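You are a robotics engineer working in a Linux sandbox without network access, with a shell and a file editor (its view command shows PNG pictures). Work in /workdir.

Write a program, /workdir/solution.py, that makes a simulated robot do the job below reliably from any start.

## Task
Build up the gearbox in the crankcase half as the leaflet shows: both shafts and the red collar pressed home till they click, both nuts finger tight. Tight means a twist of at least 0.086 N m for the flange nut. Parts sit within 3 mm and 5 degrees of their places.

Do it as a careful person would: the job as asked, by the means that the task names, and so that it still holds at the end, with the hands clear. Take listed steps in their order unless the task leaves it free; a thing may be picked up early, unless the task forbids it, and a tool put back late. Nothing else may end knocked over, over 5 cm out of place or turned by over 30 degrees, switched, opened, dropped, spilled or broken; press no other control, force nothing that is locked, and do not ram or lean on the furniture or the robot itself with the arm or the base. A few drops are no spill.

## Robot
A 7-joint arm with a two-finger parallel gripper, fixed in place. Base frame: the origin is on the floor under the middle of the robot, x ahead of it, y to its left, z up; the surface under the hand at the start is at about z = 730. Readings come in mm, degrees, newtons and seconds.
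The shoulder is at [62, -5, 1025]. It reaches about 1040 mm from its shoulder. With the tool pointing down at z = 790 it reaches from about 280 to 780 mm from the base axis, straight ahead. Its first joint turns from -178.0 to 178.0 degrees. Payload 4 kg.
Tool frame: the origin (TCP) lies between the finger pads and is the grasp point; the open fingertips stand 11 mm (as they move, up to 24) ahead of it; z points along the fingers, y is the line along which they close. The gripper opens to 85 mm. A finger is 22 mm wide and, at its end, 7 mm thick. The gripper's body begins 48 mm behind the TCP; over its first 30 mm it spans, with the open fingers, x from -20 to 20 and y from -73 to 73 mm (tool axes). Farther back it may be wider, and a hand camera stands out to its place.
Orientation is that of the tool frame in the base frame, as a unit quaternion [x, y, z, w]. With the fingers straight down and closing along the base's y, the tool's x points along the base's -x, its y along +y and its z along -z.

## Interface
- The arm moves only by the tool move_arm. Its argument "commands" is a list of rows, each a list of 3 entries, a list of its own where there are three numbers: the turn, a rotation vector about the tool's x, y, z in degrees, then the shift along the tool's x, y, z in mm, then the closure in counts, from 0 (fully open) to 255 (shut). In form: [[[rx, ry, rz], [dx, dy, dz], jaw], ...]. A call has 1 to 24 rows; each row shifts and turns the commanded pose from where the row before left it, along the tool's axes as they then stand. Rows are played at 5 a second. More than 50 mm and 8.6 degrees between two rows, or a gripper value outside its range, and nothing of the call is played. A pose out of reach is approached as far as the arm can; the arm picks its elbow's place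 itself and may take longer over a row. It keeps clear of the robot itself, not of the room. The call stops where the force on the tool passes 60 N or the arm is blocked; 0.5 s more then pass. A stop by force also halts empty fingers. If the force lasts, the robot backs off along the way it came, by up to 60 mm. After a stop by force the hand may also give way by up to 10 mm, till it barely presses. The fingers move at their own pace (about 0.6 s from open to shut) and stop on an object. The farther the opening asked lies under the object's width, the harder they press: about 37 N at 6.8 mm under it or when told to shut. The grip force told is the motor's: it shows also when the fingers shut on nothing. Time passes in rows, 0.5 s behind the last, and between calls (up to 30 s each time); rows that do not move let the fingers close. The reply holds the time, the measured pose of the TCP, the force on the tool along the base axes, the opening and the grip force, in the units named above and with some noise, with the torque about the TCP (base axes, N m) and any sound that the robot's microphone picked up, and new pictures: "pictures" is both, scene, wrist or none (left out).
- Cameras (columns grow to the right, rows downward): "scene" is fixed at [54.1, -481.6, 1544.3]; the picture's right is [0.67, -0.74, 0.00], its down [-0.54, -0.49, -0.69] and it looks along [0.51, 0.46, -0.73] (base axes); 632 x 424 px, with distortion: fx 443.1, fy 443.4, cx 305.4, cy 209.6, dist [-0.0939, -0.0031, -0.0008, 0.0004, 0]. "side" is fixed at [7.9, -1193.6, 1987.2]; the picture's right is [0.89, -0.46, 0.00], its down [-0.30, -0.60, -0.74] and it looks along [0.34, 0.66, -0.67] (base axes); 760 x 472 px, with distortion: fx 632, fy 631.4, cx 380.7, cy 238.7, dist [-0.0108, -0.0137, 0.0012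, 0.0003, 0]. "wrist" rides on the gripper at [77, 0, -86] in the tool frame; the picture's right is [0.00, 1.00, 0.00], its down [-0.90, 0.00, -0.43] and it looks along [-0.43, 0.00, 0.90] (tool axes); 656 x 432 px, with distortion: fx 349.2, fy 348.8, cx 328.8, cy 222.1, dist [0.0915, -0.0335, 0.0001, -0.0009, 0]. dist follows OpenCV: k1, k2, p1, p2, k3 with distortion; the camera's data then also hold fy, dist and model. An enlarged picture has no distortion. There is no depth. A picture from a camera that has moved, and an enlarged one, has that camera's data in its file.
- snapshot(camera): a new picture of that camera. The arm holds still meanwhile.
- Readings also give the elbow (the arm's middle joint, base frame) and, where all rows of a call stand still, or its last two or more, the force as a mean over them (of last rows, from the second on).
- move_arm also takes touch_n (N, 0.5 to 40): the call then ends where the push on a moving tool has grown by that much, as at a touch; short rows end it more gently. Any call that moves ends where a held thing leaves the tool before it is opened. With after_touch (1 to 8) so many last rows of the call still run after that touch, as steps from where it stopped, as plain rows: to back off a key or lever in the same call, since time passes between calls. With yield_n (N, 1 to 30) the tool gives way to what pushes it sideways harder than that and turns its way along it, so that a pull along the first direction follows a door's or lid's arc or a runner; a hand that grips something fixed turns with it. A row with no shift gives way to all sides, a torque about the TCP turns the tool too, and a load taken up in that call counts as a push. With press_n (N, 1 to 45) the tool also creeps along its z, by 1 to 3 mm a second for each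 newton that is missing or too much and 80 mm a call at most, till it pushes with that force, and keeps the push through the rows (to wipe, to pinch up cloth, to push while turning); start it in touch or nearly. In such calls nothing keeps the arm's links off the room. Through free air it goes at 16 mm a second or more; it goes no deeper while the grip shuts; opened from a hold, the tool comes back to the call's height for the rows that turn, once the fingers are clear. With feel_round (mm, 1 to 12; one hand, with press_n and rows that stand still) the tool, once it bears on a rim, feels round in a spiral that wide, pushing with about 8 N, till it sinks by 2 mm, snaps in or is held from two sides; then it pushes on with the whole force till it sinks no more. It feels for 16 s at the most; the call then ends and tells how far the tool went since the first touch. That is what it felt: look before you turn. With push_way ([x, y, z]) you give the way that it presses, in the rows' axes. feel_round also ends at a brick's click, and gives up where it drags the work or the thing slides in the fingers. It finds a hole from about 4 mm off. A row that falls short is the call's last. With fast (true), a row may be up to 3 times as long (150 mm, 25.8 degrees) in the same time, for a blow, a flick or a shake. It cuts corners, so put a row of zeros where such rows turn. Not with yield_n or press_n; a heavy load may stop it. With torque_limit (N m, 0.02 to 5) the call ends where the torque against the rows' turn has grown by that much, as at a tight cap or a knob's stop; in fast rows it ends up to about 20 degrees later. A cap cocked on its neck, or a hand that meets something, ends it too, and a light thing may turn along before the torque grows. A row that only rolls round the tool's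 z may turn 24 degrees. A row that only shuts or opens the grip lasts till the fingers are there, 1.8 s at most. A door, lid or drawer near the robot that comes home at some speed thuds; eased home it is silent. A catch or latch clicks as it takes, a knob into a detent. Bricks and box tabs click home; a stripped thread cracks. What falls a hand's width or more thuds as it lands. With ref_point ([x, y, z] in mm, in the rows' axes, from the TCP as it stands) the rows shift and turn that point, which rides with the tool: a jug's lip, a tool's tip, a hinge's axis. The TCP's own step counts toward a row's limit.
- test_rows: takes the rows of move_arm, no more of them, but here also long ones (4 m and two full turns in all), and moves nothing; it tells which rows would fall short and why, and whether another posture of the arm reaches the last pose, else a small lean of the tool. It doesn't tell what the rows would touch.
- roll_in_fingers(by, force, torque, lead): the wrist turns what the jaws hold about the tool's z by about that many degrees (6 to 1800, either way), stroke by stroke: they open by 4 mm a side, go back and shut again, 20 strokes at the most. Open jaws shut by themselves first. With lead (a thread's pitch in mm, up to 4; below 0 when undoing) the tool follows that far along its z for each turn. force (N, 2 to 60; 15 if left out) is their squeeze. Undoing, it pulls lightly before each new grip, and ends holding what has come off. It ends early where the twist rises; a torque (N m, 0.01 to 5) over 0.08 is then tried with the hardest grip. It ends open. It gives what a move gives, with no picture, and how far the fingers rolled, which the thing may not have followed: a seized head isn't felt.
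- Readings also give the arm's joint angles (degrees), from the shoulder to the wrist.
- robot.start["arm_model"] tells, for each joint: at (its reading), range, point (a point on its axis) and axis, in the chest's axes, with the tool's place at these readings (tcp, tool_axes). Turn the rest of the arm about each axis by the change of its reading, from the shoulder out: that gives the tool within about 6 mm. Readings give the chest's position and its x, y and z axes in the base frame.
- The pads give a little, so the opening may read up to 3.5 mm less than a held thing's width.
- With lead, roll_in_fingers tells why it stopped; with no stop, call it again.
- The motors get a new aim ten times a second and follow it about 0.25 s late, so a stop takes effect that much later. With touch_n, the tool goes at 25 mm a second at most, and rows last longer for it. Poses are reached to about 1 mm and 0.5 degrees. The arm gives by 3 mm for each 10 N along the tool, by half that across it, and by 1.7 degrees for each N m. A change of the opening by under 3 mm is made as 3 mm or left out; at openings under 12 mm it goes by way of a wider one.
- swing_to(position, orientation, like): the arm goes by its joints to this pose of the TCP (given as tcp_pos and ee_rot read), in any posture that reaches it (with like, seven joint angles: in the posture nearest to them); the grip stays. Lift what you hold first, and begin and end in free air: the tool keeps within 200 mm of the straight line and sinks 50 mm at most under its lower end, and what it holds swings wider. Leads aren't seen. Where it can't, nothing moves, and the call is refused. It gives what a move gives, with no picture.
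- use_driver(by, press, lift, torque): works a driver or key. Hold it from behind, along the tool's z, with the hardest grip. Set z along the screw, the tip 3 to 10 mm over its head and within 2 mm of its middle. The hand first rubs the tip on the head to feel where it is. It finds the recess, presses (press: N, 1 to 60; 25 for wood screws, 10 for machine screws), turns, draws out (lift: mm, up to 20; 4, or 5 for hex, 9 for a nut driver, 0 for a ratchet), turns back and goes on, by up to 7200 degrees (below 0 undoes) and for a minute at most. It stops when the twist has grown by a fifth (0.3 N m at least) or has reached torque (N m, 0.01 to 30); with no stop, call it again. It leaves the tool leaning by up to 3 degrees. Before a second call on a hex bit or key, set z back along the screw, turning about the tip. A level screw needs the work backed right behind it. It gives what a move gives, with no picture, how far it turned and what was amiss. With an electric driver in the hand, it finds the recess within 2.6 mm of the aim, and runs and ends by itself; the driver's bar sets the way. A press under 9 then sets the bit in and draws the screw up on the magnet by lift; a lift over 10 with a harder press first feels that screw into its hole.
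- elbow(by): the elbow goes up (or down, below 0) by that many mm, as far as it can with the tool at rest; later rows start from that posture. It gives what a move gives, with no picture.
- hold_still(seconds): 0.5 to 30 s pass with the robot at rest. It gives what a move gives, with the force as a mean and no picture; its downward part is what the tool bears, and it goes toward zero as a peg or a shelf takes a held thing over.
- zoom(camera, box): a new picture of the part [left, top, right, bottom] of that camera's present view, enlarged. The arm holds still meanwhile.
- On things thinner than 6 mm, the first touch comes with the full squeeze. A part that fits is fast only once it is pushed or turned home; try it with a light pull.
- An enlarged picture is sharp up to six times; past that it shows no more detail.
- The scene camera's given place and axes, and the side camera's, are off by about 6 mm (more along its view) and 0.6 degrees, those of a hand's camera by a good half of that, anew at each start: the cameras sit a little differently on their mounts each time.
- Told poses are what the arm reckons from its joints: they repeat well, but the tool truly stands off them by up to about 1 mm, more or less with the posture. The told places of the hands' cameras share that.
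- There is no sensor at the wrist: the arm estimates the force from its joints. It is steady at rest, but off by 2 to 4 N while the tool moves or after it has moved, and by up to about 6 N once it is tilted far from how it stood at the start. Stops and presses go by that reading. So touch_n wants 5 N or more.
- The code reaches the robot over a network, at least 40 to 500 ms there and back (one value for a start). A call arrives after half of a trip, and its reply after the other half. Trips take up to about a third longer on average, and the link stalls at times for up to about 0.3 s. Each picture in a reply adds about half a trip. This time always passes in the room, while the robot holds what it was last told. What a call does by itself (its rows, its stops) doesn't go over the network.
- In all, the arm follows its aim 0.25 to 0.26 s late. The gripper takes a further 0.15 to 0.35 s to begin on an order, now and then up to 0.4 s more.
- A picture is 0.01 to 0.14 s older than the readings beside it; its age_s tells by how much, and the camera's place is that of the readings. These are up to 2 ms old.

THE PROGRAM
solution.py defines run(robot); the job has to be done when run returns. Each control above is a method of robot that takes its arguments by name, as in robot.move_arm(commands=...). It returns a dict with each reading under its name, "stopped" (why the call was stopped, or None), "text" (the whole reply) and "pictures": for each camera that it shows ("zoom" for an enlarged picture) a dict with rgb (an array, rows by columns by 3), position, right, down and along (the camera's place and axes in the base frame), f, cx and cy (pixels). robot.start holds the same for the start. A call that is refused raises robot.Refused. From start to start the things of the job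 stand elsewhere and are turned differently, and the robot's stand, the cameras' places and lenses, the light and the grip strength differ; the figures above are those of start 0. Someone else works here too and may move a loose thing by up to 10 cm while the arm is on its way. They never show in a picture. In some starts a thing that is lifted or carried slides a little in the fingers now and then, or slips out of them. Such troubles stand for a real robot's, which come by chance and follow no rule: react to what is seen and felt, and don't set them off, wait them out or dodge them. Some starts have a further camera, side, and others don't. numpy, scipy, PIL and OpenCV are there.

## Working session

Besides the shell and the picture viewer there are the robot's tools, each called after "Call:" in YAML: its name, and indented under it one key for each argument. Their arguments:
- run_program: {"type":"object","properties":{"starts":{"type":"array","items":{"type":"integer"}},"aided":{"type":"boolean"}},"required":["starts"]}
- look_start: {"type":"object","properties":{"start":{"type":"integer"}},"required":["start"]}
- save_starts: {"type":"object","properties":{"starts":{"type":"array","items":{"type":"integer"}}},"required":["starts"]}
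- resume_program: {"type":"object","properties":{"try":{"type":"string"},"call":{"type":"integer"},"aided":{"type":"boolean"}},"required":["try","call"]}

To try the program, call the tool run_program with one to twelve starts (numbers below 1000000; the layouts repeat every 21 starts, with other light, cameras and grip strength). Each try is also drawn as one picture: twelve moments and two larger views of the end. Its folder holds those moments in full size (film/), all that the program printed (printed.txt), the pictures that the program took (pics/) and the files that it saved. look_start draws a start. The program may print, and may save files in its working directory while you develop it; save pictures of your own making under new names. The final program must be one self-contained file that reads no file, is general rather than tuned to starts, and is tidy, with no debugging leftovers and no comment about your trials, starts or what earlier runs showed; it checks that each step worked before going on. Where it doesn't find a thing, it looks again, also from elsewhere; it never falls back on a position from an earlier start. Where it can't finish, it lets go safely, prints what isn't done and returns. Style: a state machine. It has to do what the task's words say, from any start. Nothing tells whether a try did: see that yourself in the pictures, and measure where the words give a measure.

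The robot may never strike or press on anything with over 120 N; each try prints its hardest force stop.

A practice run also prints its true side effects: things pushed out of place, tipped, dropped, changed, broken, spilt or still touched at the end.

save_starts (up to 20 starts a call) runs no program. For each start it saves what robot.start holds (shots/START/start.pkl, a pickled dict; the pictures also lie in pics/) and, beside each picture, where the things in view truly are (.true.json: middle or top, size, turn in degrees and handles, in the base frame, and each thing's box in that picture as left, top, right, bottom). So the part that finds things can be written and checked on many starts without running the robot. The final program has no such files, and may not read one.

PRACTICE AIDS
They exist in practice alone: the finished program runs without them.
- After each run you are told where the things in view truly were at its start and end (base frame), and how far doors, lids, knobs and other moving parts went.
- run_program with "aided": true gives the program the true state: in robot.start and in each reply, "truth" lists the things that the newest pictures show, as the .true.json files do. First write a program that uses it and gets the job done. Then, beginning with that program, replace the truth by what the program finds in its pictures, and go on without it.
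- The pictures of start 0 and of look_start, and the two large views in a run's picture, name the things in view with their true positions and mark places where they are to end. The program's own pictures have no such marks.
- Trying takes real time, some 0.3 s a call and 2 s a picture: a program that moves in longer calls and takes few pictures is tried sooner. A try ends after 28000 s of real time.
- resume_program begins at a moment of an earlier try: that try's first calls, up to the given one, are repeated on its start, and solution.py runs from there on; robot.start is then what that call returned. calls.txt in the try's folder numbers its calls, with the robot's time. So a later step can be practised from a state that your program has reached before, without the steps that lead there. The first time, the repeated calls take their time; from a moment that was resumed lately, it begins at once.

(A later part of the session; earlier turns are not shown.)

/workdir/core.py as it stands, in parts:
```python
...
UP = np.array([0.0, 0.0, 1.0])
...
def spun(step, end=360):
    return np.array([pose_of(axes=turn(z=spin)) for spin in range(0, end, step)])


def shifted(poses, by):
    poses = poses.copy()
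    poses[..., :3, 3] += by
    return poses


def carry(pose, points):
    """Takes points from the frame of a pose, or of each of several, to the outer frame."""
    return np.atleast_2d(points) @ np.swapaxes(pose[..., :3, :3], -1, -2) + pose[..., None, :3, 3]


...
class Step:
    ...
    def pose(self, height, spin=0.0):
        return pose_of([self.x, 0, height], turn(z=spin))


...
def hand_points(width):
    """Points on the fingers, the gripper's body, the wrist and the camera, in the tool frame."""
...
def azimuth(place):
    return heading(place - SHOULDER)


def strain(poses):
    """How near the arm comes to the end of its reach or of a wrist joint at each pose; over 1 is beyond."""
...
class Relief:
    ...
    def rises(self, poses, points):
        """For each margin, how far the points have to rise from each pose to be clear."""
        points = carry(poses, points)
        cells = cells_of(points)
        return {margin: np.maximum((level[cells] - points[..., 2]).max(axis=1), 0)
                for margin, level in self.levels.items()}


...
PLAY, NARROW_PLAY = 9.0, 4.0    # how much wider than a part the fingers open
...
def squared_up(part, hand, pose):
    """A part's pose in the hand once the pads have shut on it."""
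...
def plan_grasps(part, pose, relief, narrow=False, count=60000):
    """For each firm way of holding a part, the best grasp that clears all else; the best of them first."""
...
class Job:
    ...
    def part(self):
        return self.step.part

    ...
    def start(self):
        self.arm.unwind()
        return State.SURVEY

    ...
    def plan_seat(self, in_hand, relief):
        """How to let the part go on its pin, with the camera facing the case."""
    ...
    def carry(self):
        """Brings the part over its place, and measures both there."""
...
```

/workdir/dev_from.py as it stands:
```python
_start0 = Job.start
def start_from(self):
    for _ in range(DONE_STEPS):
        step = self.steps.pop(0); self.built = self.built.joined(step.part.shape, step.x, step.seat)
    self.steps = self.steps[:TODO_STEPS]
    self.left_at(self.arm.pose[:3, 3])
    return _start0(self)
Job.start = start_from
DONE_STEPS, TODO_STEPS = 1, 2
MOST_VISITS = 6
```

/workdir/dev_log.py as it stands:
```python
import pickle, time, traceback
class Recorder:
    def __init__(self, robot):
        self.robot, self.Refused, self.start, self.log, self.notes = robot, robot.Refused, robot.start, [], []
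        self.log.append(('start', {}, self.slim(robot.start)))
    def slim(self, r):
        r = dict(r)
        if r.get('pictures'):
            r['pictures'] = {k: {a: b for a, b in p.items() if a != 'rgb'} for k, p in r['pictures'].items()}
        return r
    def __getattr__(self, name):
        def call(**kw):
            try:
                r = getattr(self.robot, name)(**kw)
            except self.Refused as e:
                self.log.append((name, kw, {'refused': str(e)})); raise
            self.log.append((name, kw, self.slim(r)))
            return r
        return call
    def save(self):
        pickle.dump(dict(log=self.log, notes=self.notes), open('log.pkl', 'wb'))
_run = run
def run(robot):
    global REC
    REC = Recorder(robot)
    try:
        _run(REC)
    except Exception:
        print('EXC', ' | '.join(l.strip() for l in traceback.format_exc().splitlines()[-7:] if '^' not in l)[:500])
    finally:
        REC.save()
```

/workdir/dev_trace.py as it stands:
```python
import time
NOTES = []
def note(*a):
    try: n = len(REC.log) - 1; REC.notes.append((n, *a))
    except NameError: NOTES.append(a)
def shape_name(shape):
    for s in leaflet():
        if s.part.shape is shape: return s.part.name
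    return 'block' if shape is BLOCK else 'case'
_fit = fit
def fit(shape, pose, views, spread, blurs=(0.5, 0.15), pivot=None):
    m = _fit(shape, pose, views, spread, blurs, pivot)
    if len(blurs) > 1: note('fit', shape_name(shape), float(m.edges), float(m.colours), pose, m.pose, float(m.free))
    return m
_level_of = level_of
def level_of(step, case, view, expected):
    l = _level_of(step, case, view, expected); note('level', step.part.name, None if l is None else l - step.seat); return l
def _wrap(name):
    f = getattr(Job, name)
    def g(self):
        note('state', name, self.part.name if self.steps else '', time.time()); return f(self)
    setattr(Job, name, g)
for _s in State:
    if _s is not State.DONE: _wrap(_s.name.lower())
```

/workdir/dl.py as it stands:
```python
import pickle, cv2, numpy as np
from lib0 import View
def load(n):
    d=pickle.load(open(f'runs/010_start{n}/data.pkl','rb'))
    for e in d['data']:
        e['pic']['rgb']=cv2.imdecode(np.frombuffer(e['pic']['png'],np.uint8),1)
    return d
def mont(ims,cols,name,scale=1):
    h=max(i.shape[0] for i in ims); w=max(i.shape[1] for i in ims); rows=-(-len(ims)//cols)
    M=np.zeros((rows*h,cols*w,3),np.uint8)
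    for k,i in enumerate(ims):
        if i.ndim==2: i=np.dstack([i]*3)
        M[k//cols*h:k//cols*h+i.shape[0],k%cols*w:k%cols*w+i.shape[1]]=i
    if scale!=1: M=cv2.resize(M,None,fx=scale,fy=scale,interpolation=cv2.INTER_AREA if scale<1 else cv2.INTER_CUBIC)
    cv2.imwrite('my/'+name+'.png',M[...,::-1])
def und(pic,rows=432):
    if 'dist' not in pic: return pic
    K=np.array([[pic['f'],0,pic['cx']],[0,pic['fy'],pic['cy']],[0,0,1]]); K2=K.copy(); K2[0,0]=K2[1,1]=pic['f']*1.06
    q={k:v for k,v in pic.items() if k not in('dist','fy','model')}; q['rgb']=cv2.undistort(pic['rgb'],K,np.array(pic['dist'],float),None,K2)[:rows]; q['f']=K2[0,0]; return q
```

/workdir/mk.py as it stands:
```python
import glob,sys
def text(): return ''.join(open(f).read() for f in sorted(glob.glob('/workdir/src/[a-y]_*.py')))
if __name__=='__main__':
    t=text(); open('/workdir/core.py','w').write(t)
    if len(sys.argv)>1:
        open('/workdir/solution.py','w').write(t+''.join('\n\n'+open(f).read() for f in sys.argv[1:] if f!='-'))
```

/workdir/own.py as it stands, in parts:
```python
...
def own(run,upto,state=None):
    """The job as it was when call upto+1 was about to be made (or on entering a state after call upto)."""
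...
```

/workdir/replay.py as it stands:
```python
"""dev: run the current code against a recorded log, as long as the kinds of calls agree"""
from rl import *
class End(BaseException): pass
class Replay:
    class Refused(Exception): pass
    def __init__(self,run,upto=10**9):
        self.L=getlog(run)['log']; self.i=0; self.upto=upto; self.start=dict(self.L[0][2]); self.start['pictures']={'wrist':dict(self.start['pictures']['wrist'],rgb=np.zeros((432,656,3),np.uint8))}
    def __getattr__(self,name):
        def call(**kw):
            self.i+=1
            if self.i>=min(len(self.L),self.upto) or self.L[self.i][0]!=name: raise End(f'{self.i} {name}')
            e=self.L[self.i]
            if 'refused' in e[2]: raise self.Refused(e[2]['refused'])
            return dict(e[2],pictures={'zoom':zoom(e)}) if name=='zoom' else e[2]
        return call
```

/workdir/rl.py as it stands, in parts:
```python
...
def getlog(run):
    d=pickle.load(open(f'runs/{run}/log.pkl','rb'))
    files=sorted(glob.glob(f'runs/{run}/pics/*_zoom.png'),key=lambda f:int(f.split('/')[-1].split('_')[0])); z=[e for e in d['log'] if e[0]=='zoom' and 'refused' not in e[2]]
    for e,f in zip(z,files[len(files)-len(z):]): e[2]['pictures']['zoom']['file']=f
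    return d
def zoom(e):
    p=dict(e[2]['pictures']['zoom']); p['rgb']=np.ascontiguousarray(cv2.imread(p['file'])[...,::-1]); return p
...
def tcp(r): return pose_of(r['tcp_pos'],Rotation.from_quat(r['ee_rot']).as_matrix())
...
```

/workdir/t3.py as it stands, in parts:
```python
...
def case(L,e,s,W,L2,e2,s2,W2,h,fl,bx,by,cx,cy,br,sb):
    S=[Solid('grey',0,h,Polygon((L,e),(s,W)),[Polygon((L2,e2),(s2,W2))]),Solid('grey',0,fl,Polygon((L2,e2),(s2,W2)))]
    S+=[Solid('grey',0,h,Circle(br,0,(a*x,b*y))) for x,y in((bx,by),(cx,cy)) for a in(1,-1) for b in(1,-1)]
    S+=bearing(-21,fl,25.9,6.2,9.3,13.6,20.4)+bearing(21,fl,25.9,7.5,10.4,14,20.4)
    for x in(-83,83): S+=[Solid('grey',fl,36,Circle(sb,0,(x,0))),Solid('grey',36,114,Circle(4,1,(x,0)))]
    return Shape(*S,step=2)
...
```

Call:
resume_program:
  try: "025_start60"
  call: 74

```text
start 60: the program ran to its end; ended at 160 s after 0 calls; force stops 0; side effects: none; picture: runs/026_start60/film.png
truly, at the start (base frame, mm): crankcase half middle [608.0, -68.0, 787.0], turned -94.0 degrees; red ringed bright gear middle [494.0, 26.0, 736.0], turned 23.0 degrees; red ringed dark gear middle [812.0, 178.0, 736.0], turned -19.0 degrees; yellow ringed bright gear middle [461.0, 115.0, 736.0], turned -12.0 degrees; yellow ringed dark gear middle [492.0, -336.0, 736.0], turned -13.0 degrees; green ringed bright gear middle [487.0, -431.0, 736.0], turned -168.0 degrees; green ringed dark gear middle [448.0, 412.0, 736.0], turned -26.0 degrees; blue ringed bright gear middle [814.0, 82.0, 736.0], turned 11.0 degrees; blue ringed dark gear middle [475.0, -69.0, 736.0], turned 4.0 degrees; small bronze spacer middle [483.0, -160.0, 735.0], turned 165.0 degrees; large bronze spacer middle [502.0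, 284.0, 735.0], turned 101.0 degrees; distance tube middle [489.0, 235.0, 757.0], turned 1.0 degrees; distance tube middle [617.0, -330.0, 757.0], turned -70.0 degrees; bearing bridge middle [743.0, -76.0, 735.0], turned 86.0 degrees; black oil seal middle [613.0, -423.0, 734.0], turned 156.0 degrees; front sprocket middle [655.0, -228.0, 735.0], turned 3.0 degrees
truly, at the end (base frame, mm): crankcase half middle [608.0, -68.0, 787.0], turned -94.0 degrees; red ringed bright gear middle [494.0, 26.0, 736.0], turned 23.0 degrees; red ringed dark gear middle [812.0, 178.0, 736.0], turned -19.0 degrees; yellow ringed bright gear middle [461.0, 115.0, 736.0], turned -12.0 degrees; yellow ringed dark gear middle [492.0, -336.0, 736.0], turned -13.0 degrees; green ringed bright gear middle [487.0, -431.0, 736.0], turned -168.0 degrees; green ringed dark gear middle [448.0, 412.0, 736.0], turned -26.0 degrees; blue ringed bright gear middle [814.0, 82.0, 736.0], turned 11.0 degrees; blue ringed dark gear middle [475.0, -69.0, 736.0], turned 4.0 degrees; small bronze spacer middle [483.0, -160.0, 735.0], turned 165.0 degrees; large bronze spacer middle [502.0, 284.0, 735.0], turned 101.0 degrees; distance tube middle [489.0, 235.0, 757.0], turned 1.0 degrees; distance tube middle [617.0, -330.0, 757.0], turned -70.0 degrees; bearing bridge middle [743.0, -76.0, 735.0], turned 86.0 degrees; black oil seal middle [613.0, -423.0, 734.0], turned 156.0 degrees; front sprocket middle [655.0, -228.0, 735.0], turned 3.0 degrees
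EXC File "solution.py", line 1498, in __init__ | self.arm = Arm(robot) | File "solution.py", line 788, in __init__ | self.wide = robot.start["pictures"]["wrist"] | KeyError: 'wrist'
```

```bash
cd /workdir && cat > dev_resume.py <<'E'
_run1 = run
def run(robot):
    if 'wrist' not in (robot.start.get('pictures') or {}):
        print(robot.start['stopped'], robot.start['tcp_pos'], robot.start['gripper_width'])
        reply = robot.snapshot(camera='wrist')
        robot.start['pictures'] = reply['pictures']
    _run1(robot)
E
python3 mk.py dev_from.py dev_trace.py dev_log.py dev_resume.py && python3 -c "import solution"
```

```text
(no output)
```

Call:
resume_program:
  try: "025_start60"
  call: 74

```text
start 60: the program ran to its end; ended at 661 s after 230 calls; force stops 0; side effects: none; picture: runs/027_start60/film.png
truly, at the start (base frame, mm): crankcase half middle [608.0, -68.0, 787.0], turned -94.0 degrees; red ringed bright gear middle [494.0, 26.0, 736.0], turned 23.0 degrees; red ringed dark gear middle [812.0, 178.0, 736.0], turned -19.0 degrees; yellow ringed bright gear middle [461.0, 115.0, 736.0], turned -12.0 degrees; yellow ringed dark gear middle [492.0, -336.0, 736.0], turned -13.0 degrees; green ringed bright gear middle [487.0, -431.0, 736.0], turned -168.0 degrees; green ringed dark gear middle [448.0, 412.0, 736.0], turned -26.0 degrees; blue ringed bright gear middle [814.0, 82.0, 736.0], turned 11.0 degrees; blue ringed dark gear middle [475.0, -69.0, 736.0], turned 4.0 degrees; small bronze spacer middle [483.0, -160.0, 735.0], turned 165.0 degrees; large bronze spacer middle [502.0, 284.0, 735.0], turned 101.0 degrees; distance tube middle [489.0, 235.0, 757.0], turned 1.0 degrees; distance tube middle [617.0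, -330.0, 757.0], turned -70.0 degrees; bearing bridge middle [743.0, -76.0, 735.0], turned 86.0 degrees; black oil seal middle [613.0, -423.0, 734.0], turned 156.0 degrees; front sprocket middle [655.0, -228.0, 735.0], turned 3.0 degrees
truly, at the end (base frame, mm): crankcase half middle [608.0, -68.0, 787.0], turned -94.0 degrees; red ringed bright gear middle [494.0, 26.0, 736.0], turned 23.0 degrees; red ringed dark gear middle [812.0, 178.0, 736.0], turned -19.0 degrees; yellow ringed bright gear middle [461.0, 115.0, 736.0], turned -12.0 degrees; yellow ringed dark gear middle [492.0, -336.0, 736.0], turned -13.0 degrees; green ringed bright gear middle [487.0, -431.0, 736.0], turned -168.0 degrees; green ringed dark gear middle [448.0, 412.0, 736.0], turned -26.0 degrees; blue ringed bright gear middle [814.0, 82.0, 736.0], turned 11.0 degrees; blue ringed dark gear middle [475.0, -69.0, 736.0], turned 4.0 degrees; small bronze spacer middle [483.0, -160.0, 735.0], turned 165.0 degrees; large bronze spacer middle [502.0, 284.0, 735.0], turned 101.0 degrees; distance tube middle [489.0, 235.0, 757.0], turned 1.0 degrees; distance tube middle [617.0, -330.0, 757.0], turned -70.0 degrees; bearing bridge middle [743.0, -76.0, 735.0], turned 86.0 degrees; black oil seal middle [613.0, -423.0, 734.0], turned 156.0 degrees; front sprocket middle [655.0, -228.0, 735.0], turned 3.0 degrees
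None [724.1, 189.0, 954.6] 85.1
The bright shaft slipped from the fingers.
Not done: bright shaft, red ringed bright gear
```

```bash
cd /workdir; cat sm.py; python3 sm.py 027_start60 | cut -c1-1500; python3 sm.py 027_start60 0 6 -v | cut -c1-400
```

```text
"""dev: summarise a run:  sm.py RUN [from] [to] [-v]"""
import pickle,sys,numpy as np
from scipy.spatial.transform import Rotation
np.set_printoptions(suppress=True,linewidth=200,precision=1)
a=[x for x in sys.argv[1:] if not x.startswith('-')]; V='-v' in sys.argv; F='-f' in sys.argv
d=pickle.load(open(f'runs/{a[0]}/log.pkl','rb')); L=d['log']; lo=int(a[1]) if len(a)>1 else 0; hi=int(a[2]) if len(a)>2 else 10**9
notes={}
for n in d['notes']: notes.setdefault(n[0],[]).append(n[1:])
line=''; part=None; t=0; re_next=False
def fl():
    global line
    if line:
        import re
        st=''.join(w[:2] for w in re.findall(r' ([A-Z_]{4,})@',line))
        if V or '-a' in sys.argv or '[' in line or st not in('FIPICATHCHNE','FIPICATHCHPRCHNE','FIPICATHCHTICHNE','STSUFICA'): print(line)
        else: print(line.split(':')[0][:4]+'..'+' '.join(re.findall(r'level=(\S+)',line)),end='; ')
    line=''
for i,(name,kw,r) in enumerate(L):
    t=r.get('time_s',t)
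    if not lo<=i<=hi: continue
    if V:
        fl()
        if name=='zoom': print(i,'zoom',kw['box'])
        elif 'refused' in r: print(i,name,'REFUSED',r['refused'][:150])
        else:
            o={k:v for k,v in kw.items() if k not in('commands','push_way','orientation','like','position')}
            print(i,name[:4],len(kw.get('commands',[])),o or '','t%.0f'%t,np.array(r['tcp_pos']),'F',np.array(r['force']),'w%.1f'%r['gripper_width'],str(r.get('stopped') or '')[:70],r.get('heard') or '','OOR' if 'out of reach' in r.get('text','') else '')
    elif name!='zoom':
        if 'refused' in r: line+=f' [{i} REFUSED]'
        else:
            if r.get('heard'): line+=f" <{r['heard']}>"
            if r.get('stopped') and 'changed by as much' not in str(r['stopped']) and 'torque asked' not in str(r['stopped']): line+=f" [{i} {str(r['stopped'])[:32]}]"
    for n in notes.get(i,[]):
        if n[0]=='state':
            if n[2]!=part or V or re_next: fl(); part=n[2]; line=f'{part} t{t:.0f}:'
            line+=f' {n[1].upper()}@{i}'; re_next=n[1] in('next','calibrate') and 'SURVEY@1 ' in line or n[1]=='next'
        elif n[0]=='fit':
            if F or V: line+=f' ({n[1][:14]} {n[2]:.2f} {n[3]:.2f} {n[6] if len(n)>6 else 0:.1f} d{np.linalg.norm(n[4][:3,3]-n[5][:3,3]):.1f})'
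        elif n[0]=='level': line+=f' level={n[2]}'
        else: line+=' '+' '.join(f'{x:.2f}' if isinstance(x,float) else str(x) for x in n)
fl()
print()
dark shaft t160: START@0
bright shaft t167: SURVEY@1 FIND_CASE@19 CALIBRATE@19
bright shaft t209: FIND@29 RUMMAGE@45 PICK@57 CARRY@64 THREAD@70 SET_DOWN@70 FIND@75 SURVEY@93 FIND_CASE@118 FIND@118 PICK@125 CARRY@132 SET_DOWN@135 FIND@139 PICK@148 CARRY@155 SET_DOWN@158 FIND@162 PICK@171 CARRY@177 <thud> [181 stopped in row 3: the held thing] CHECK@181 level=None level=None FIND@188 SURVEY@204 FIND_CASE@222 CHECK@222 level=None level=None FINISH@228

0 star 0  t160 [724.1 189.  954.6] F [-1.1  0.  -1.8] w85.1   
dark shaft t160: START@0
1 swin 0  t167 [ 444.9  109.5 1040.3] F [-1.7  0.8  0.5] w85.1   
bright shaft t167: SURVEY@1
2 move 5  t169 [ 392.3  160.  1059.8] F [-0.7 -1.1 -1.2] w85.1   
3 zoom [0, 0, 405, 270]
4 zoom [251, 0, 656, 270]
5 move 12  t173 [ 392.2 -189.8 1062.1] F [-1.8  0.3 -1.5] w85.1   
6 zoom [0, 0, 405, 270]
```

View /workdir/runs/027_start60/film.png

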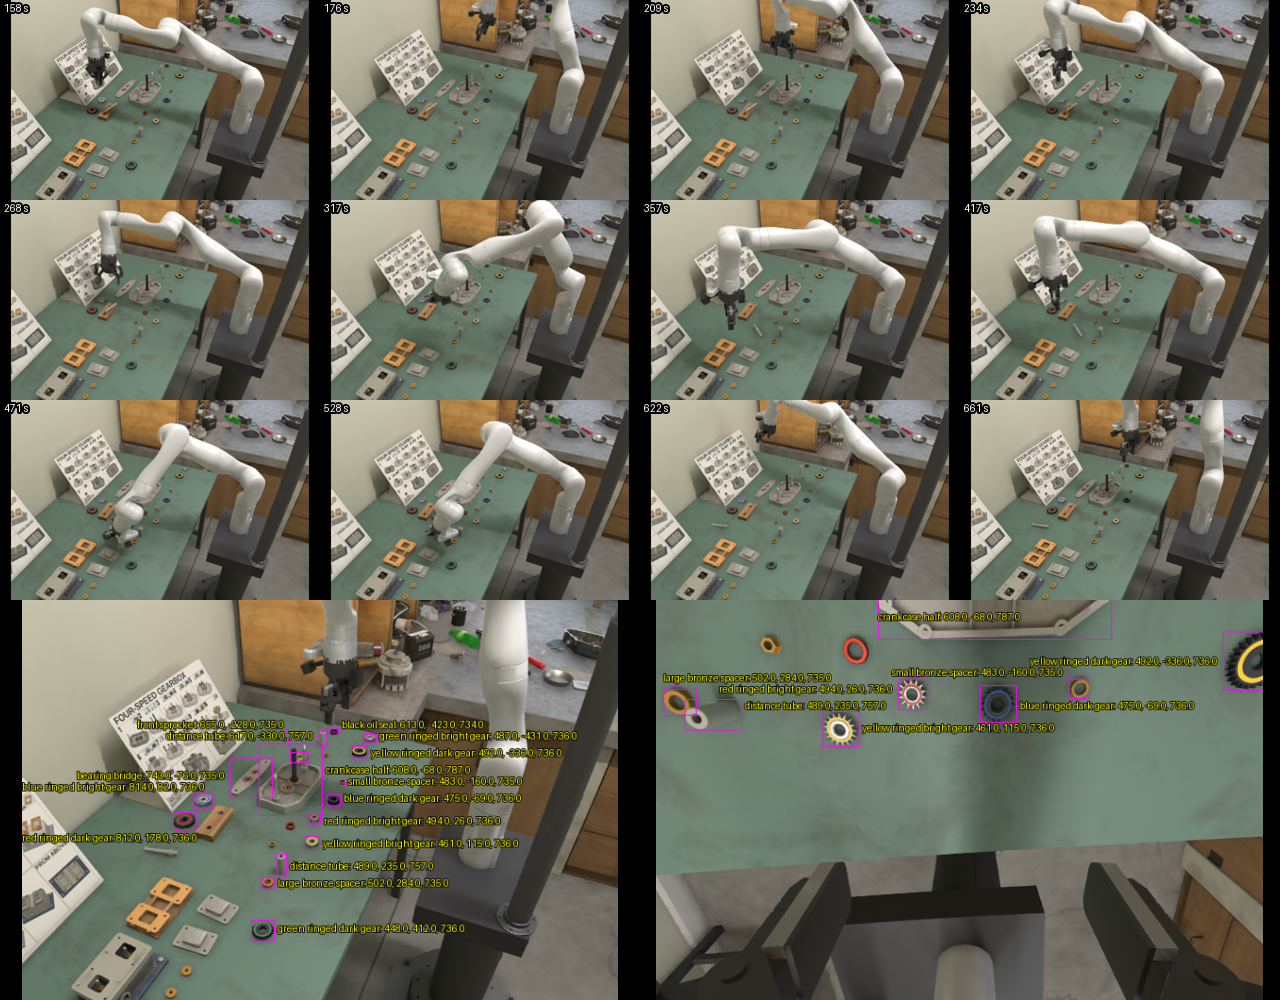

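```bash
cd /workdir && python3 sm.py 027_start60 57 75 -v | cut -c1-260; python3 sm.py 027_start60 118 182 -v | cut -c1-260; cat > t64.py <<'E'
from rl import *
d=getlog('027_start60'); L=d['log']
ims=[]
for i in list(range(64,71))+list(range(132,136))+list(range(155,159))+list(range(177,182)):
    if L[i][0]=='zoom':
        im=zoom(L[i])['rgb'].copy(); cv2.putText(im,str(i),(5,25),0,0.9,(255,255,0),2); ims.append(im)
mont(ims,3,'a',0.66)
E
python3 t64.py
```

```text
57 zoom [226, 78, 444, 223]
 (bright shaft 1.06 1.00 0.4 d0.5)
bright shaft t274: PICK@57
58 move 1  t277 [618.1 203.5 891.2] F [-0.1  1.2 -1. ] w20.8   
59 move 3  t279 [617.8 203.3 900. ] F [ 0.2 -0.2 -1. ] w20.8   
60 move 19  t284 [707.5 103.9 901.2] F [-2.2 -1.9 -1.4] w20.8   
61 move 10 {'touch_n': 9} t288 [708.  104.3 801.9] F [-0.3 -1.1 -2.5] w20.8   
62 move 8 {'touch_n': 9} t291 [706.3 104.9 779.4] F [-0.4  0.2 -1. ] w20.8   
63 move 1  t292 [706.3 105.  779.7] F [-0.7  0.  -0.7] w11.5   
64 move 14 {'touch_n': 20} t296 [706.9 105.5 814.6] F [-0.3 -0.8 -2.2] w11.5   
bright shaft t296: CARRY@64
65 move 8  t299 [706.2 105.8 958.6] F [-1.1  0.4 -2.2] w11.5   
66 move 11  t302 [698.  297.  958.1] F [-0.8  0.7 -3. ] w11.5   
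67 zoom [161, 104, 509, 336]
 (bright shaft 1.06 0.88 0.4 d0.8) (bright shaft 1.16 0.85 0.4 d0.6) (bright shaft 1.09 0.86 0.3 d0.9)
68 move 16  t307 [609.4 -25.1 960. ] F [-0.2  3.2 -2.7] w11.5   
69 zoom [125, 0, 530, 270]
 (case 1.18 0.90 0.1 d0.8)
70 zoom [164, 105, 510, 336]
 (bright shaft 1.04 0.70 0.2 d0.3) (bright shaft 1.23 0.75 0.3 d2.0) (bright shaft 1.00 0.73 0.3 d0.7)
bright shaft t307: THREAD@70
bright shaft t307: SET_DOWN@70
71 move 24  t314 [599.5 200.7 959.3] F [-0.3  1.6 -1.4] w11.5   
72 move 10  t317 [575.4 275.1 958.3] F [-0.5  2.6 -1.6] w11.5   
73 move 19 {'touch_n': 9} t325 [577.1 275.2 769.8] F [-1.5  0.3 -0.3] w11.5   
74 move 10 {'touch_n': 6} t328 [576.5 275.8 757.2] F [-2.   0.8  2.6] w11.5   
75 move 1  t330 [576.2 275.9 755.3] F [-0.7  1.2  0.2] w30.1   
bright shaft t330: FIND@75

118 zoom [251, 0, 656, 270]
bright shaft t395: FIND_CASE@118
bright shaft t395: FIND@118
119 move 14  t408 [600.8 251.6 987.2] F [-0.2  0.  -2.2] w85.1   
120 zoom [125, 0, 530, 270]
121 zoom [98, 54, 289, 181]
 (bright shaft 0.76 0.91 0.9 d0.4)
122 zoom [248, 76, 423, 192]
 (bright shaft 0.64 0.69 1.0 d2.8)
123 move 6  t413 [605.6 372.2 998.2] F [-0.2  0.3 -2.1] w85.1   
124 zoom [125, 0, 530, 270]
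125 zoom [348, 149, 505, 253]
 (bright shaft 1.13 0.90 1.0 d0.3)
bright shaft t413: PICK@125
126 move 1  t417 [605.5 372.3 998. ] F [-0.3  0.1 -2.6] w20.8   
127 move 17  t422 [581.6 273.5 901.5] F [-1.5  0.9  0.2] w20.8   
128 move 13 {'touch_n': 9} t427 [579.2 272.9 779.7] F [-1.2  0.9  0.3] w20.8   
129 move 2  t429 [581.  273.5 780.6] F [-0.9  0.7 -0.6] w20.8   
130 move 8 {'touch_n': 9} t431 [580.1 272.2 758. ] F [-1.3  1.3 -2.4] w20.8   
131 move 1  t432 [580.9 272.7 758.1] F [-1.2  1.4 -3.1] w11.5   
132 move 14 {'touch_n': 20} t436 [580.4 272.7 792.9] F [-1.3  3.2 -1.7] w11.5   
bright shaft t436: CARRY@132
133 move 8  t439 [580.7 272.7 953.5] F [ 0.3  1.9 -3.1] w11.5   
134 move 18  t443 [696.9 315.6 954.4] F [-1.8 -0.3 -1.6] w11.5   
135 zoom [171, 190, 498, 409]
 (bright shaft 0.85 0.83 0.7 d0.9) (bright shaft 0.95 0.85 0.7 d1.3) (bright shaft 0.88 0.84 0.7 d0.1) (bright shaft 1.00 0.54 0.4 d4.0) (bright shaft 0.72 0.50 0.4 d0.8) (bright shaft 0.96 0.54 0.4 d3.0) (bright shaft 0.67 0.50 0.4 d0.5) (bright shaft 0.82 0.
bright shaft t443: SET_DOWN@135
136 move 18  t449 [589.2 292.1 954.7] F [-0.8  1.3 -1.5] w11.5   
137 move 19 {'touch_n': 9} t457 [588.5 292.5 771. ] F [-0.4 -0.3 -1.2] w11.5   
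138 move 10 {'touch_n': 6} t460 [590.  291.9 758.1] F [0.6 1.4 1.5] w11.5   
139 move 1  t462 [589.1 291.4 756.1] F [ 0.6  1.  -0.4] w30.1   
bright shaft t462: FIND@139
140 move 1  t471 [589.3 291.4 756.3] F [ 0.5  1.1 -0.4] w85.1   
141 move 8  t474 [589.3 291.1 890.4] F [-2.1  1.4 -1.6] w85.1   
142 move 18  t478 [610.1 270.9 985.7] F [-0.8 -0.1 -2.3] w85.1   
143 zoom [125, 0, 530, 270]
144 zoom [246, 79, 420, 195]
 (bright shaft 0.81 0.61 0.9 d3.4)
145 zoom [119, 69, 304, 193]
 (bright shaft 0.58 0.87 0.9 d0.5)
146 move 5  t483 [604.6 373.  997.8] F [-0.7  0.5 -2.7] w85.1   
147 zoom [125, 0, 530, 270]
148 zoom [339, 131, 499, 238]
 (bright shaft 1.09 0.87 1.0 d0.3)
bright shaft t483: PICK@148
149 move 1  t488 [604.7 372.8 998.1] F [-0.6  0.5 -2.7] w22.1   
150 move 17  t492 [589.3 291.6 901.5] F [-0.9  1.5 -0.4] w22.1   
151 move 13 {'touch_n': 9} t498 [588.  292.1 779.4] F [-1.5  0.2 -0.9] w22.1   
152 move 2  t499 [589.2 292.3 781.2] F [-0.7  1.1 -0.6] w22.1   
153 move 8 {'touch_n': 9} t502 [590.  291.8 757.2] F [-0.9  1.   0.3] w22.1   
154 move 1  t503 [589.9 291.7 757.3] F [-1.   0.9  0.4] w11.5   
155 move 14 {'touch_n': 20} t507 [589.4 291.9 791.9] F [-0.7  2.2 -1.4] w11.5   
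bright shaft t507: CARRY@155
156 move 8  t509 [589.4 291.3 954.5] F [-0.9  1.8 -1.7] w11.5   
157 move 18  t514 [699.1 321.8 952.7] F [-0.1 -0.3 -2.6] w11.5   
158 zoom [170, 191, 499, 410]
 (bright shaft 0.90 0.81 0.7 d1.2) (bright shaft 0.95 0.83 0.7 d1.8) (bright shaft 0.90 0.83 0.7 d0.1) (bright shaft 0.94 0.52 0.4 d4.0) (bright shaft 0.70 0.53 0.4 d0.3) (bright shaft 0.92 0.55 0.4 d3.8) (bright shaft 0.68 0.57 0.4 d1.3) (bright shaft 0.83 0.
bright shaft t514: SET_DOWN@158
159 move 18  t520 [587.1 295.9 954.2] F [-0.3  2.6 -2.1] w11.5   
160 move 19 {'touch_n': 9} t528 [587.4 295.5 770. ] F [-1.   0.7 -2.4] w11.5   
161 move 10 {'touch_n': 6} t531 [586.7 296.2 757.1] F [-0.8  1.4  2.2] w11.5   
162 move 1  t532 [586.7 296.3 755.9] F [-1.   1.9  0.7] w30.1   
bright shaft t532: FIND@162
163 move 1  t542 [586.8 296.4 756.1] F [-1.1  1.8  0.8] w85.1   
164 move 8  t544 [586.6 296.  890.2] F [-1.1  1.   0.1] w85.1   
165 move 18  t549 [608.5 275.1 986.5] F [-1.8 -0.1 -1.7] w85.1   
166 zoom [125, 0, 530, 270]
167 zoom [246, 78, 420, 194]
 (bright shaft 0.81 0.60 0.9 d3.6)
168 zoom [125, 68, 309, 190]
 (bright shaft 0.58 0.92 0.9 d1.1)
169 move 5  t553 [604.8 372.1 997.5] F [-0.6  0.9 -0.9] w85.1   
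170 zoom [125, 0, 530, 270]
171 zoom [333, 131, 492, 237]
 (bright shaft 1.08 0.88 1.0 d0.4)
bright shaft t553: PICK@171
172 move 1  t558 [604.8 372.1 997.6] F [-0.6  0.9 -0.9] w21.8   
173 move 17  t562 [586.3 297.  900.9] F [0.  1.1 0.8] w21.8   
174 move 13 {'touch_n': 9} t568 [586.3 296.6 779.6] F [ 0.2 -0.1  0.6] w21.8   
175 move 8 {'touch_n': 9} t570 [586.8 295.7 758.8] F [-0.1  1.4  0.5] w21.8   
176 move 1  t572 [586.4 296.9 758.7] F [-0.8  1.6  0.5] w11.5   
177 move 14 {'touch_n': 20} t575 [587.  296.3 794. ] F [-1.4 -0.3 -1.1] w11.5   
bright shaft t575: CARRY@177
178 move 8  t578 [586.7 296.2 954.8] F [-0.6  1.6 -2. ] w11.5   
179 move 18  t582 [696.4 320.9 954.3] F [-1.6  0.6 -2.2] w11.5   
180 zoom [172, 190, 497, 406]
 (bright shaft 0.75 0.71 0.8 d1.4) (bright shaft 0.90 0.86 0.7 d6.7) (bright shaft 0.96 0.82 0.7 d1.8)
181 move 19  t584 [695.8 258.  957.1] F [-0.2  0.7 -0.3] w0.0 stopped in row 3: the held thing left the tool; the commanded pose is  thud 
bright shaft t584: CHECK@181
182 move 1  t586 [695.8 258.  956.8] F [-0.3  0.4 -0.6] w85.1   
```

View /workdir/my/a.png

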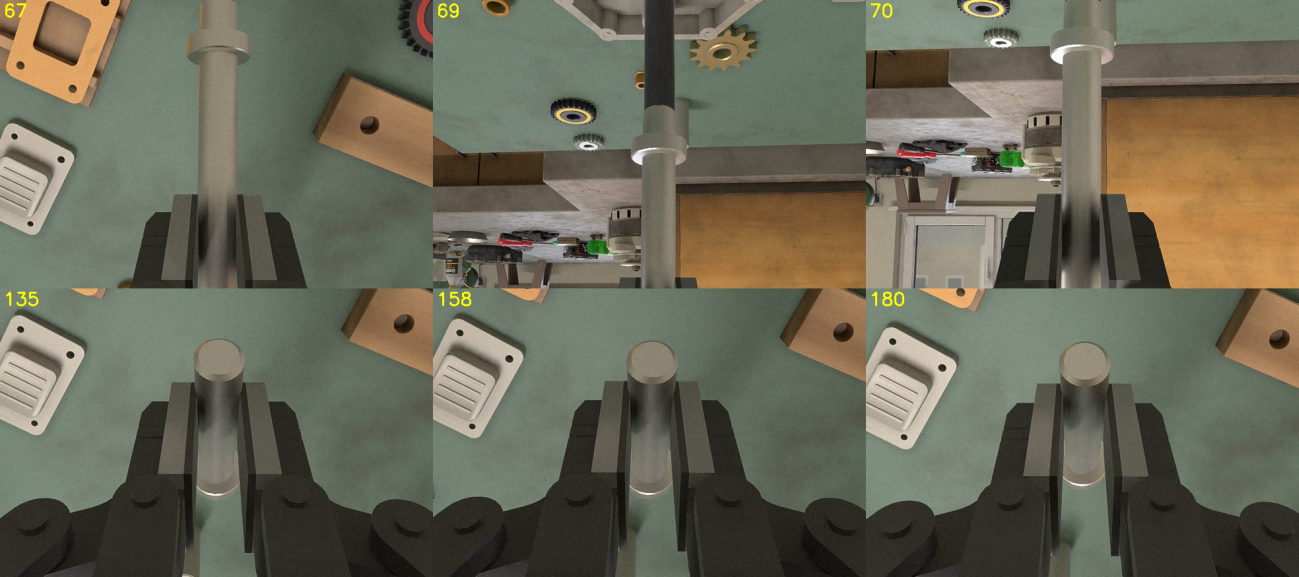

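```bash
cd /workdir && cat > t65.py <<'E'
from rl import *
d=getlog('027_start60'); L=d['log']
def desc(H,p):
    q=np.linalg.inv(H)@p; a=q[:3,2]; top=carry(q,UP*88)[0]
    return 'ang %.1f top(%.1f %.1f %.1f)'%(np.degrees(np.arctan2(a[0],-a[2])),*top)
for i in (67,70,135,158,180):
    H=tcp(L[i-1][2] if L[i-1][0]!='zoom' else L[i-2][2])
    print(i,'hand z',H[:3,2],'x',H[:3,0],'strain',strain(H[None]))
    F=[n for n in d['notes'] if n[0]==i and n[1]=='fit']
    print('  expected',desc(H,F[0][5]))
    for k,n in enumerate(F):
        if k%2==0: print('  ',k,'%.2f %.2f = %.2f'%(n[3],n[4],n[3]*n[4]),desc(H,n[6]))
E
python3 t65.py
```

```text
67 hand z [ 0.1   0.05 -0.99] x [0.9  0.43 0.11] strain [0.9]
  expected ang -56.4 top(-18.5 0.0 13.0)
   0 1.06 0.88 = 0.93 ang -56.5 top(-18.9 0.7 13.4)
   2 1.09 0.86 = 0.93 ang -56.9 top(-18.9 0.7 12.7)
70 hand z [-0.06 -0.83 -0.55] x [ 0.03  0.55 -0.84] strain [0.6]
  expected ang -56.5 top(-18.9 0.7 13.4)
   0 1.04 0.70 = 0.73 ang -56.3 top(-18.9 0.6 13.3)
   2 1.00 0.73 = 0.73 ang -54.9 top(-18.1 0.6 12.4)
135 hand z [ 0.1   0.04 -0.99] x [0.89 0.44 0.11] strain [0.95]
  expected ang 61.4 top(22.1 0.0 12.4)
   0 0.85 0.83 = 0.71 ang 61.6 top(22.4 0.1 13.5)
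   2 0.88 0.84 = 0.74 ang 62.0 top(21.9 0.1 14.3)
   4 0.72 0.50 = 0.36 ang 121.9 top(17.7 0.7 30.8)
   6 0.67 0.50 = 0.34 ang 114.8 top(19.3 0.7 28.0)
   8 0.63 0.56 = 0.35 ang 103.7 top(19.9 0.7 25.2)
   10 0.54 0.53 = 0.29 ang 94.7 top(25.6 0.1 19.9)
   12 0.59 0.48 = 0.28 ang 89.9 top(22.4 0.0 17.6)
   14 0.64 0.51 = 0.32 ang 76.7 top(22.6 0.2 15.1)
   16 0.87 0.86 = 0.76 ang 62.0 top(21.6 0.1 14.8)
   18 0.87 0.86 = 0.75 ang 62.0 top(21.7 0.1 14.6)
   20 0.88 0.84 = 0.74 ang 61.9 top(22.0 0.1 14.1)
   22 0.88 0.84 = 0.74 ang 61.9 top(22.1 0.1 14.0)
   24 0.70 0.79 = 0.56 ang 46.5 top(7.8 -0.2 2.0)
   26 0.66 0.58 = 0.39 ang 44.3 top(21.9 -0.4 12.2)
   28 0.77 0.90 = 0.69 ang 29.5 top(20.9 1.0 13.8)
   30 0.63 0.87 = 0.55 ang 14.4 top(5.3 0.4 2.2)
   32 0.67 0.91 = 0.60 ang 11.0 top(1.6 0.9 1.0)
   34 0.73 0.91 = 0.67 ang 8.9 top(-0.5 1.0 -0.5)
158 hand z [ 0.1   0.04 -0.99] x [0.89 0.45 0.11] strain [0.99]
  expected ang 61.0 top(21.9 0.0 11.5)
   0 0.90 0.81 = 0.73 ang 60.9 top(22.0 0.1 12.6)
   2 0.90 0.83 = 0.75 ang 61.2 top(21.4 0.0 13.5)
   4 0.70 0.53 = 0.37 ang 122.2 top(17.2 0.6 29.4)
   6 0.68 0.57 = 0.38 ang 116.1 top(17.9 0.5 29.4)
   8 0.64 0.48 = 0.31 ang 110.6 top(18.8 0.6 26.6)
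   10 0.51 0.39 = 0.20 ang 94.9 top(25.4 -0.4 22.2)
   12 0.54 0.43 = 0.23 ang 86.6 top(22.4 -0.8 15.8)
   14 0.90 0.80 = 0.72 ang 61.0 top(22.0 0.0 12.6)
   16 0.91 0.81 = 0.74 ang 61.1 top(21.9 0.0 12.7)
   18 0.89 0.84 = 0.75 ang 61.2 top(21.3 0.0 13.6)
   20 0.90 0.83 = 0.74 ang 61.2 top(21.6 0.0 13.3)
   22 0.92 0.78 = 0.72 ang 60.8 top(22.7 0.1 11.5)
   24 0.70 0.79 = 0.55 ang 58.7 top(24.2 -0.5 6.3)
   26 0.67 0.54 = 0.36 ang 42.9 top(21.4 -0.6 11.5)
   28 0.69 0.85 = 0.58 ang 29.5 top(22.5 1.1 12.6)
   30 0.61 0.85 = 0.52 ang 14.9 top(5.0 0.3 1.6)
   32 0.66 0.88 = 0.58 ang 12.0 top(1.9 0.8 0.3)
   34 0.72 0.89 = 0.65 ang 10.0 top(-0.0 0.9 -1.1)
180 hand z [ 0.13  0.06 -0.99] x [0.88 0.45 0.14] strain [0.86]
  expected ang 61.2 top(21.8 -0.0 13.3)
   0 0.75 0.71 = 0.53 ang 60.5 top(21.3 -0.3 13.8)
   2 0.96 0.82 = 0.79 ang 57.8 top(21.6 -0.3 13.5)
```

```bash
cd /workdir && ulimit -v 3000000 && cat > t66.py <<'E'
from rl import *
from own import own
import core
def ang(q): a=q[:3,2]; return np.degrees(np.arctan2(a[0],-a[2]))
def seats(j,in_hand):
    step=j.step; targets=j.case@step.pose(step.seat)@spun(15); hands=targets@np.linalg.inv(in_hand); relief=j.relief()
    pts=np.vstack([hand_points(round(j.part.width+p)) for p in (0,PLAY)])
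    R=relief.rises(hands,pts)
    for k,h in enumerate(hands):
        print('  spin',k*15,'z',h[:3,2],'strain %.2f %.2f'%(strain(h[None])[0],strain(shifted(h,60*UP)[None])[0]),'rise %.1f %.1f'%(R[10][k],R[2][k]))
j=own('027_start60',70,'thread'); print(ang(j.in_hand),j.in_hand[:3,3]); seats(j,j.in_hand)
j=own('027_start60',125,'pick'); print('found',j.found[:3,3],j.found[:3,2],'az',azimuth(j.found[:3,3]))
relief=j.relief(j.around,without=True)
for g in plan_grasps(j.part,j.found,relief)[:25]:
    q=squared_up(j.part,g.hand,g.pose); print('%.1f ang %.1f'%(g.cost,ang(q)),g.hand[:3,2],'strain %.2f'%strain(g.hand[None])[0],carry(q,UP*88)[0],bool(j.plan_seat(q,relief)))
E
time python3 t66.py
```

```text
end state
-56.28810874816761 [54.31  0.59 62.11]
  spin 0 z [-0.05 -0.83 -0.56] strain 0.49 0.49 rise 16.7 10.4
  spin 15 z [ 0.17 -0.81 -0.56] strain 0.59 0.58 rise 20.1 15.3
  spin 30 z [ 0.37 -0.74 -0.56] strain 0.75 0.71 rise 21.6 16.7
  spin 45 z [ 0.55 -0.62 -0.56] strain 0.97 0.91 rise 21.6 21.5
  spin 60 z [ 0.69 -0.46 -0.56] strain 1.25 1.18 rise 4.6 0.0
  spin 75 z [ 0.79 -0.26 -0.56] strain 1.54 1.50 rise 0.0 0.0
  spin 90 z [ 0.83 -0.05 -0.56] strain 1.77 1.77 rise 42.2 0.0
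  spin 105 z [ 0.81  0.17 -0.56] strain 1.49 1.44 rise 54.4 0.0
  spin 120 z [ 0.74  0.37 -0.56] strain 1.20 1.12 rise 54.4 14.3
  spin 135 z [ 0.62  0.55 -0.56] strain 0.92 0.86 rise 54.4 45.9
  spin 150 z [ 0.46  0.69 -0.56] strain 0.71 0.68 rise 50.2 44.5
  spin 165 z [ 0.26  0.79 -0.56] strain 0.57 0.56 rise 45.9 41.6
  spin 180 z [ 0.05  0.83 -0.56] strain 0.47 0.53 rise 45.9 37.6
  spin 195 z [-0.17  0.81 -0.56] strain 0.80 0.88 rise 45.9 41.6
  spin 210 z [-0.37  0.74 -0.56] strain 1.35 1.42 rise 50.2 44.4
  spin 225 z [-0.55  0.62 -0.56] strain 1.55 1.57 rise 54.4 45.8
  spin 240 z [-0.69  0.46 -0.56] strain 1.85 1.85 rise 54.4 14.3
  spin 255 z [-0.79  0.26 -0.56] strain 2.03 2.03 rise 54.4 0.0
  spin 270 z [-0.83  0.05 -0.56] strain 2.08 2.08 rise 34.7 0.0
  spin 285 z [-0.81 -0.17 -0.56] strain 2.00 2.00 rise 0.0 0.0
  spin 300 z [-0.74 -0.37 -0.56] strain 1.80 1.80 rise 12.3 0.0
  spin 315 z [-0.62 -0.55 -0.56] strain 1.48 1.55 rise 21.6 21.5
  spin 330 z [-0.46 -0.69 -0.56] strain 1.17 1.25 rise 21.6 16.7
  spin 345 z [-0.26 -0.79 -0.56] strain 0.72 0.81 rise 16.7 11.7
end state
found [642.68 229.05 740.92] [-0.81  0.58 -0.06] az 21.459890969117073
11.1 ang -65.2 [ 0.38 -0.27 -0.88] strain 0.74 [-22.14   0.    13.24] False
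11.2 ang -65.2 [ 0.38 -0.27 -0.88] strain 0.74 [-19.56   0.    14.61] False
11.2 ang -72.2 [ 0.29 -0.21 -0.93] strain 0.65 [-23.39   0.    14.68] False
11.3 ang -65.2 [ 0.38 -0.27 -0.88] strain 0.74 [-16.99   0.    15.98] False
11.3 ang -72.2 [ 0.29 -0.21 -0.93] strain 0.65 [-20.51   0.    15.79] False
11.3 ang -57.2 [ 0.48 -0.34 -0.81] strain 0.83 [-20.5   0.   11.8] False
11.3 ang -65.2 [ 0.38 -0.27 -0.88] strain 0.75 [-13.56   0.    17.8 ] False
11.3 ang -57.2 [ 0.48 -0.34 -0.81] strain 0.83 [-18.34   0.    13.37] False
11.4 ang -57.2 [ 0.48 -0.34 -0.81] strain 0.84 [-16.18   0.    14.94] False
11.4 ang -72.2 [ 0.29 -0.21 -0.93] strain 0.65 [-17.64   0.    16.89] False
11.4 ang 61.2 [ 0.43 -0.31 -0.85] strain 0.50 [21.34 -0.   12.49] False
11.5 ang 61.2 [ 0.43 -0.31 -0.85] strain 0.50 [18.97 -0.   13.98] False
11.5 ang -72.2 [ 0.29 -0.21 -0.93] strain 0.66 [-13.8    0.    18.36] False
11.5 ang 61.2 [ 0.43 -0.31 -0.85] strain 0.50 [16.6  -0.   15.46] False
11.5 ang 61.2 [ 0.43 -0.31 -0.85] strain 0.50 [13.43 -0.   17.44] False
11.6 ang -79.2 [ 0.2  -0.14 -0.97] strain 0.56 [-14.1    0.    18.84] False
11.7 ang -79.2 [ 0.2  -0.14 -0.97] strain 0.56 [-18.24   0.    17.81] False
11.7 ang 73.2 [ 0.28 -0.2  -0.94] strain 0.56 [20.64 -0.   15.96] False
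11.8 ang 73.2 [ 0.28 -0.2  -0.94] strain 0.56 [17.72 -0.   17.02] False
11.8 ang 73.2 [ 0.28 -0.2  -0.94] strain 0.57 [23.55 -0.   14.9 ] False
12.0 ang 73.2 [ 0.28 -0.2  -0.94] strain 0.56 [13.84 -0.   18.43] False
12.7 ang -79.2 [ 0.2  -0.14 -0.97] strain 0.56 [-24.46   0.    16.26] False
13.1 ang 83.2 [ 0.14 -0.1  -0.98] strain 0.68 [14.31 -0.   19.1 ] False
13.2 ang 83.2 [ 0.14 -0.1  -0.98] strain 0.69 [18.58 -0.   18.35] False
13.3 ang -86.2 [ 0.1  -0.07 -0.99] strain 0.48 [-14.49   0.    19.29] False
real	1m28.980s
user	2m29.517s
sys	0m1.737s
```

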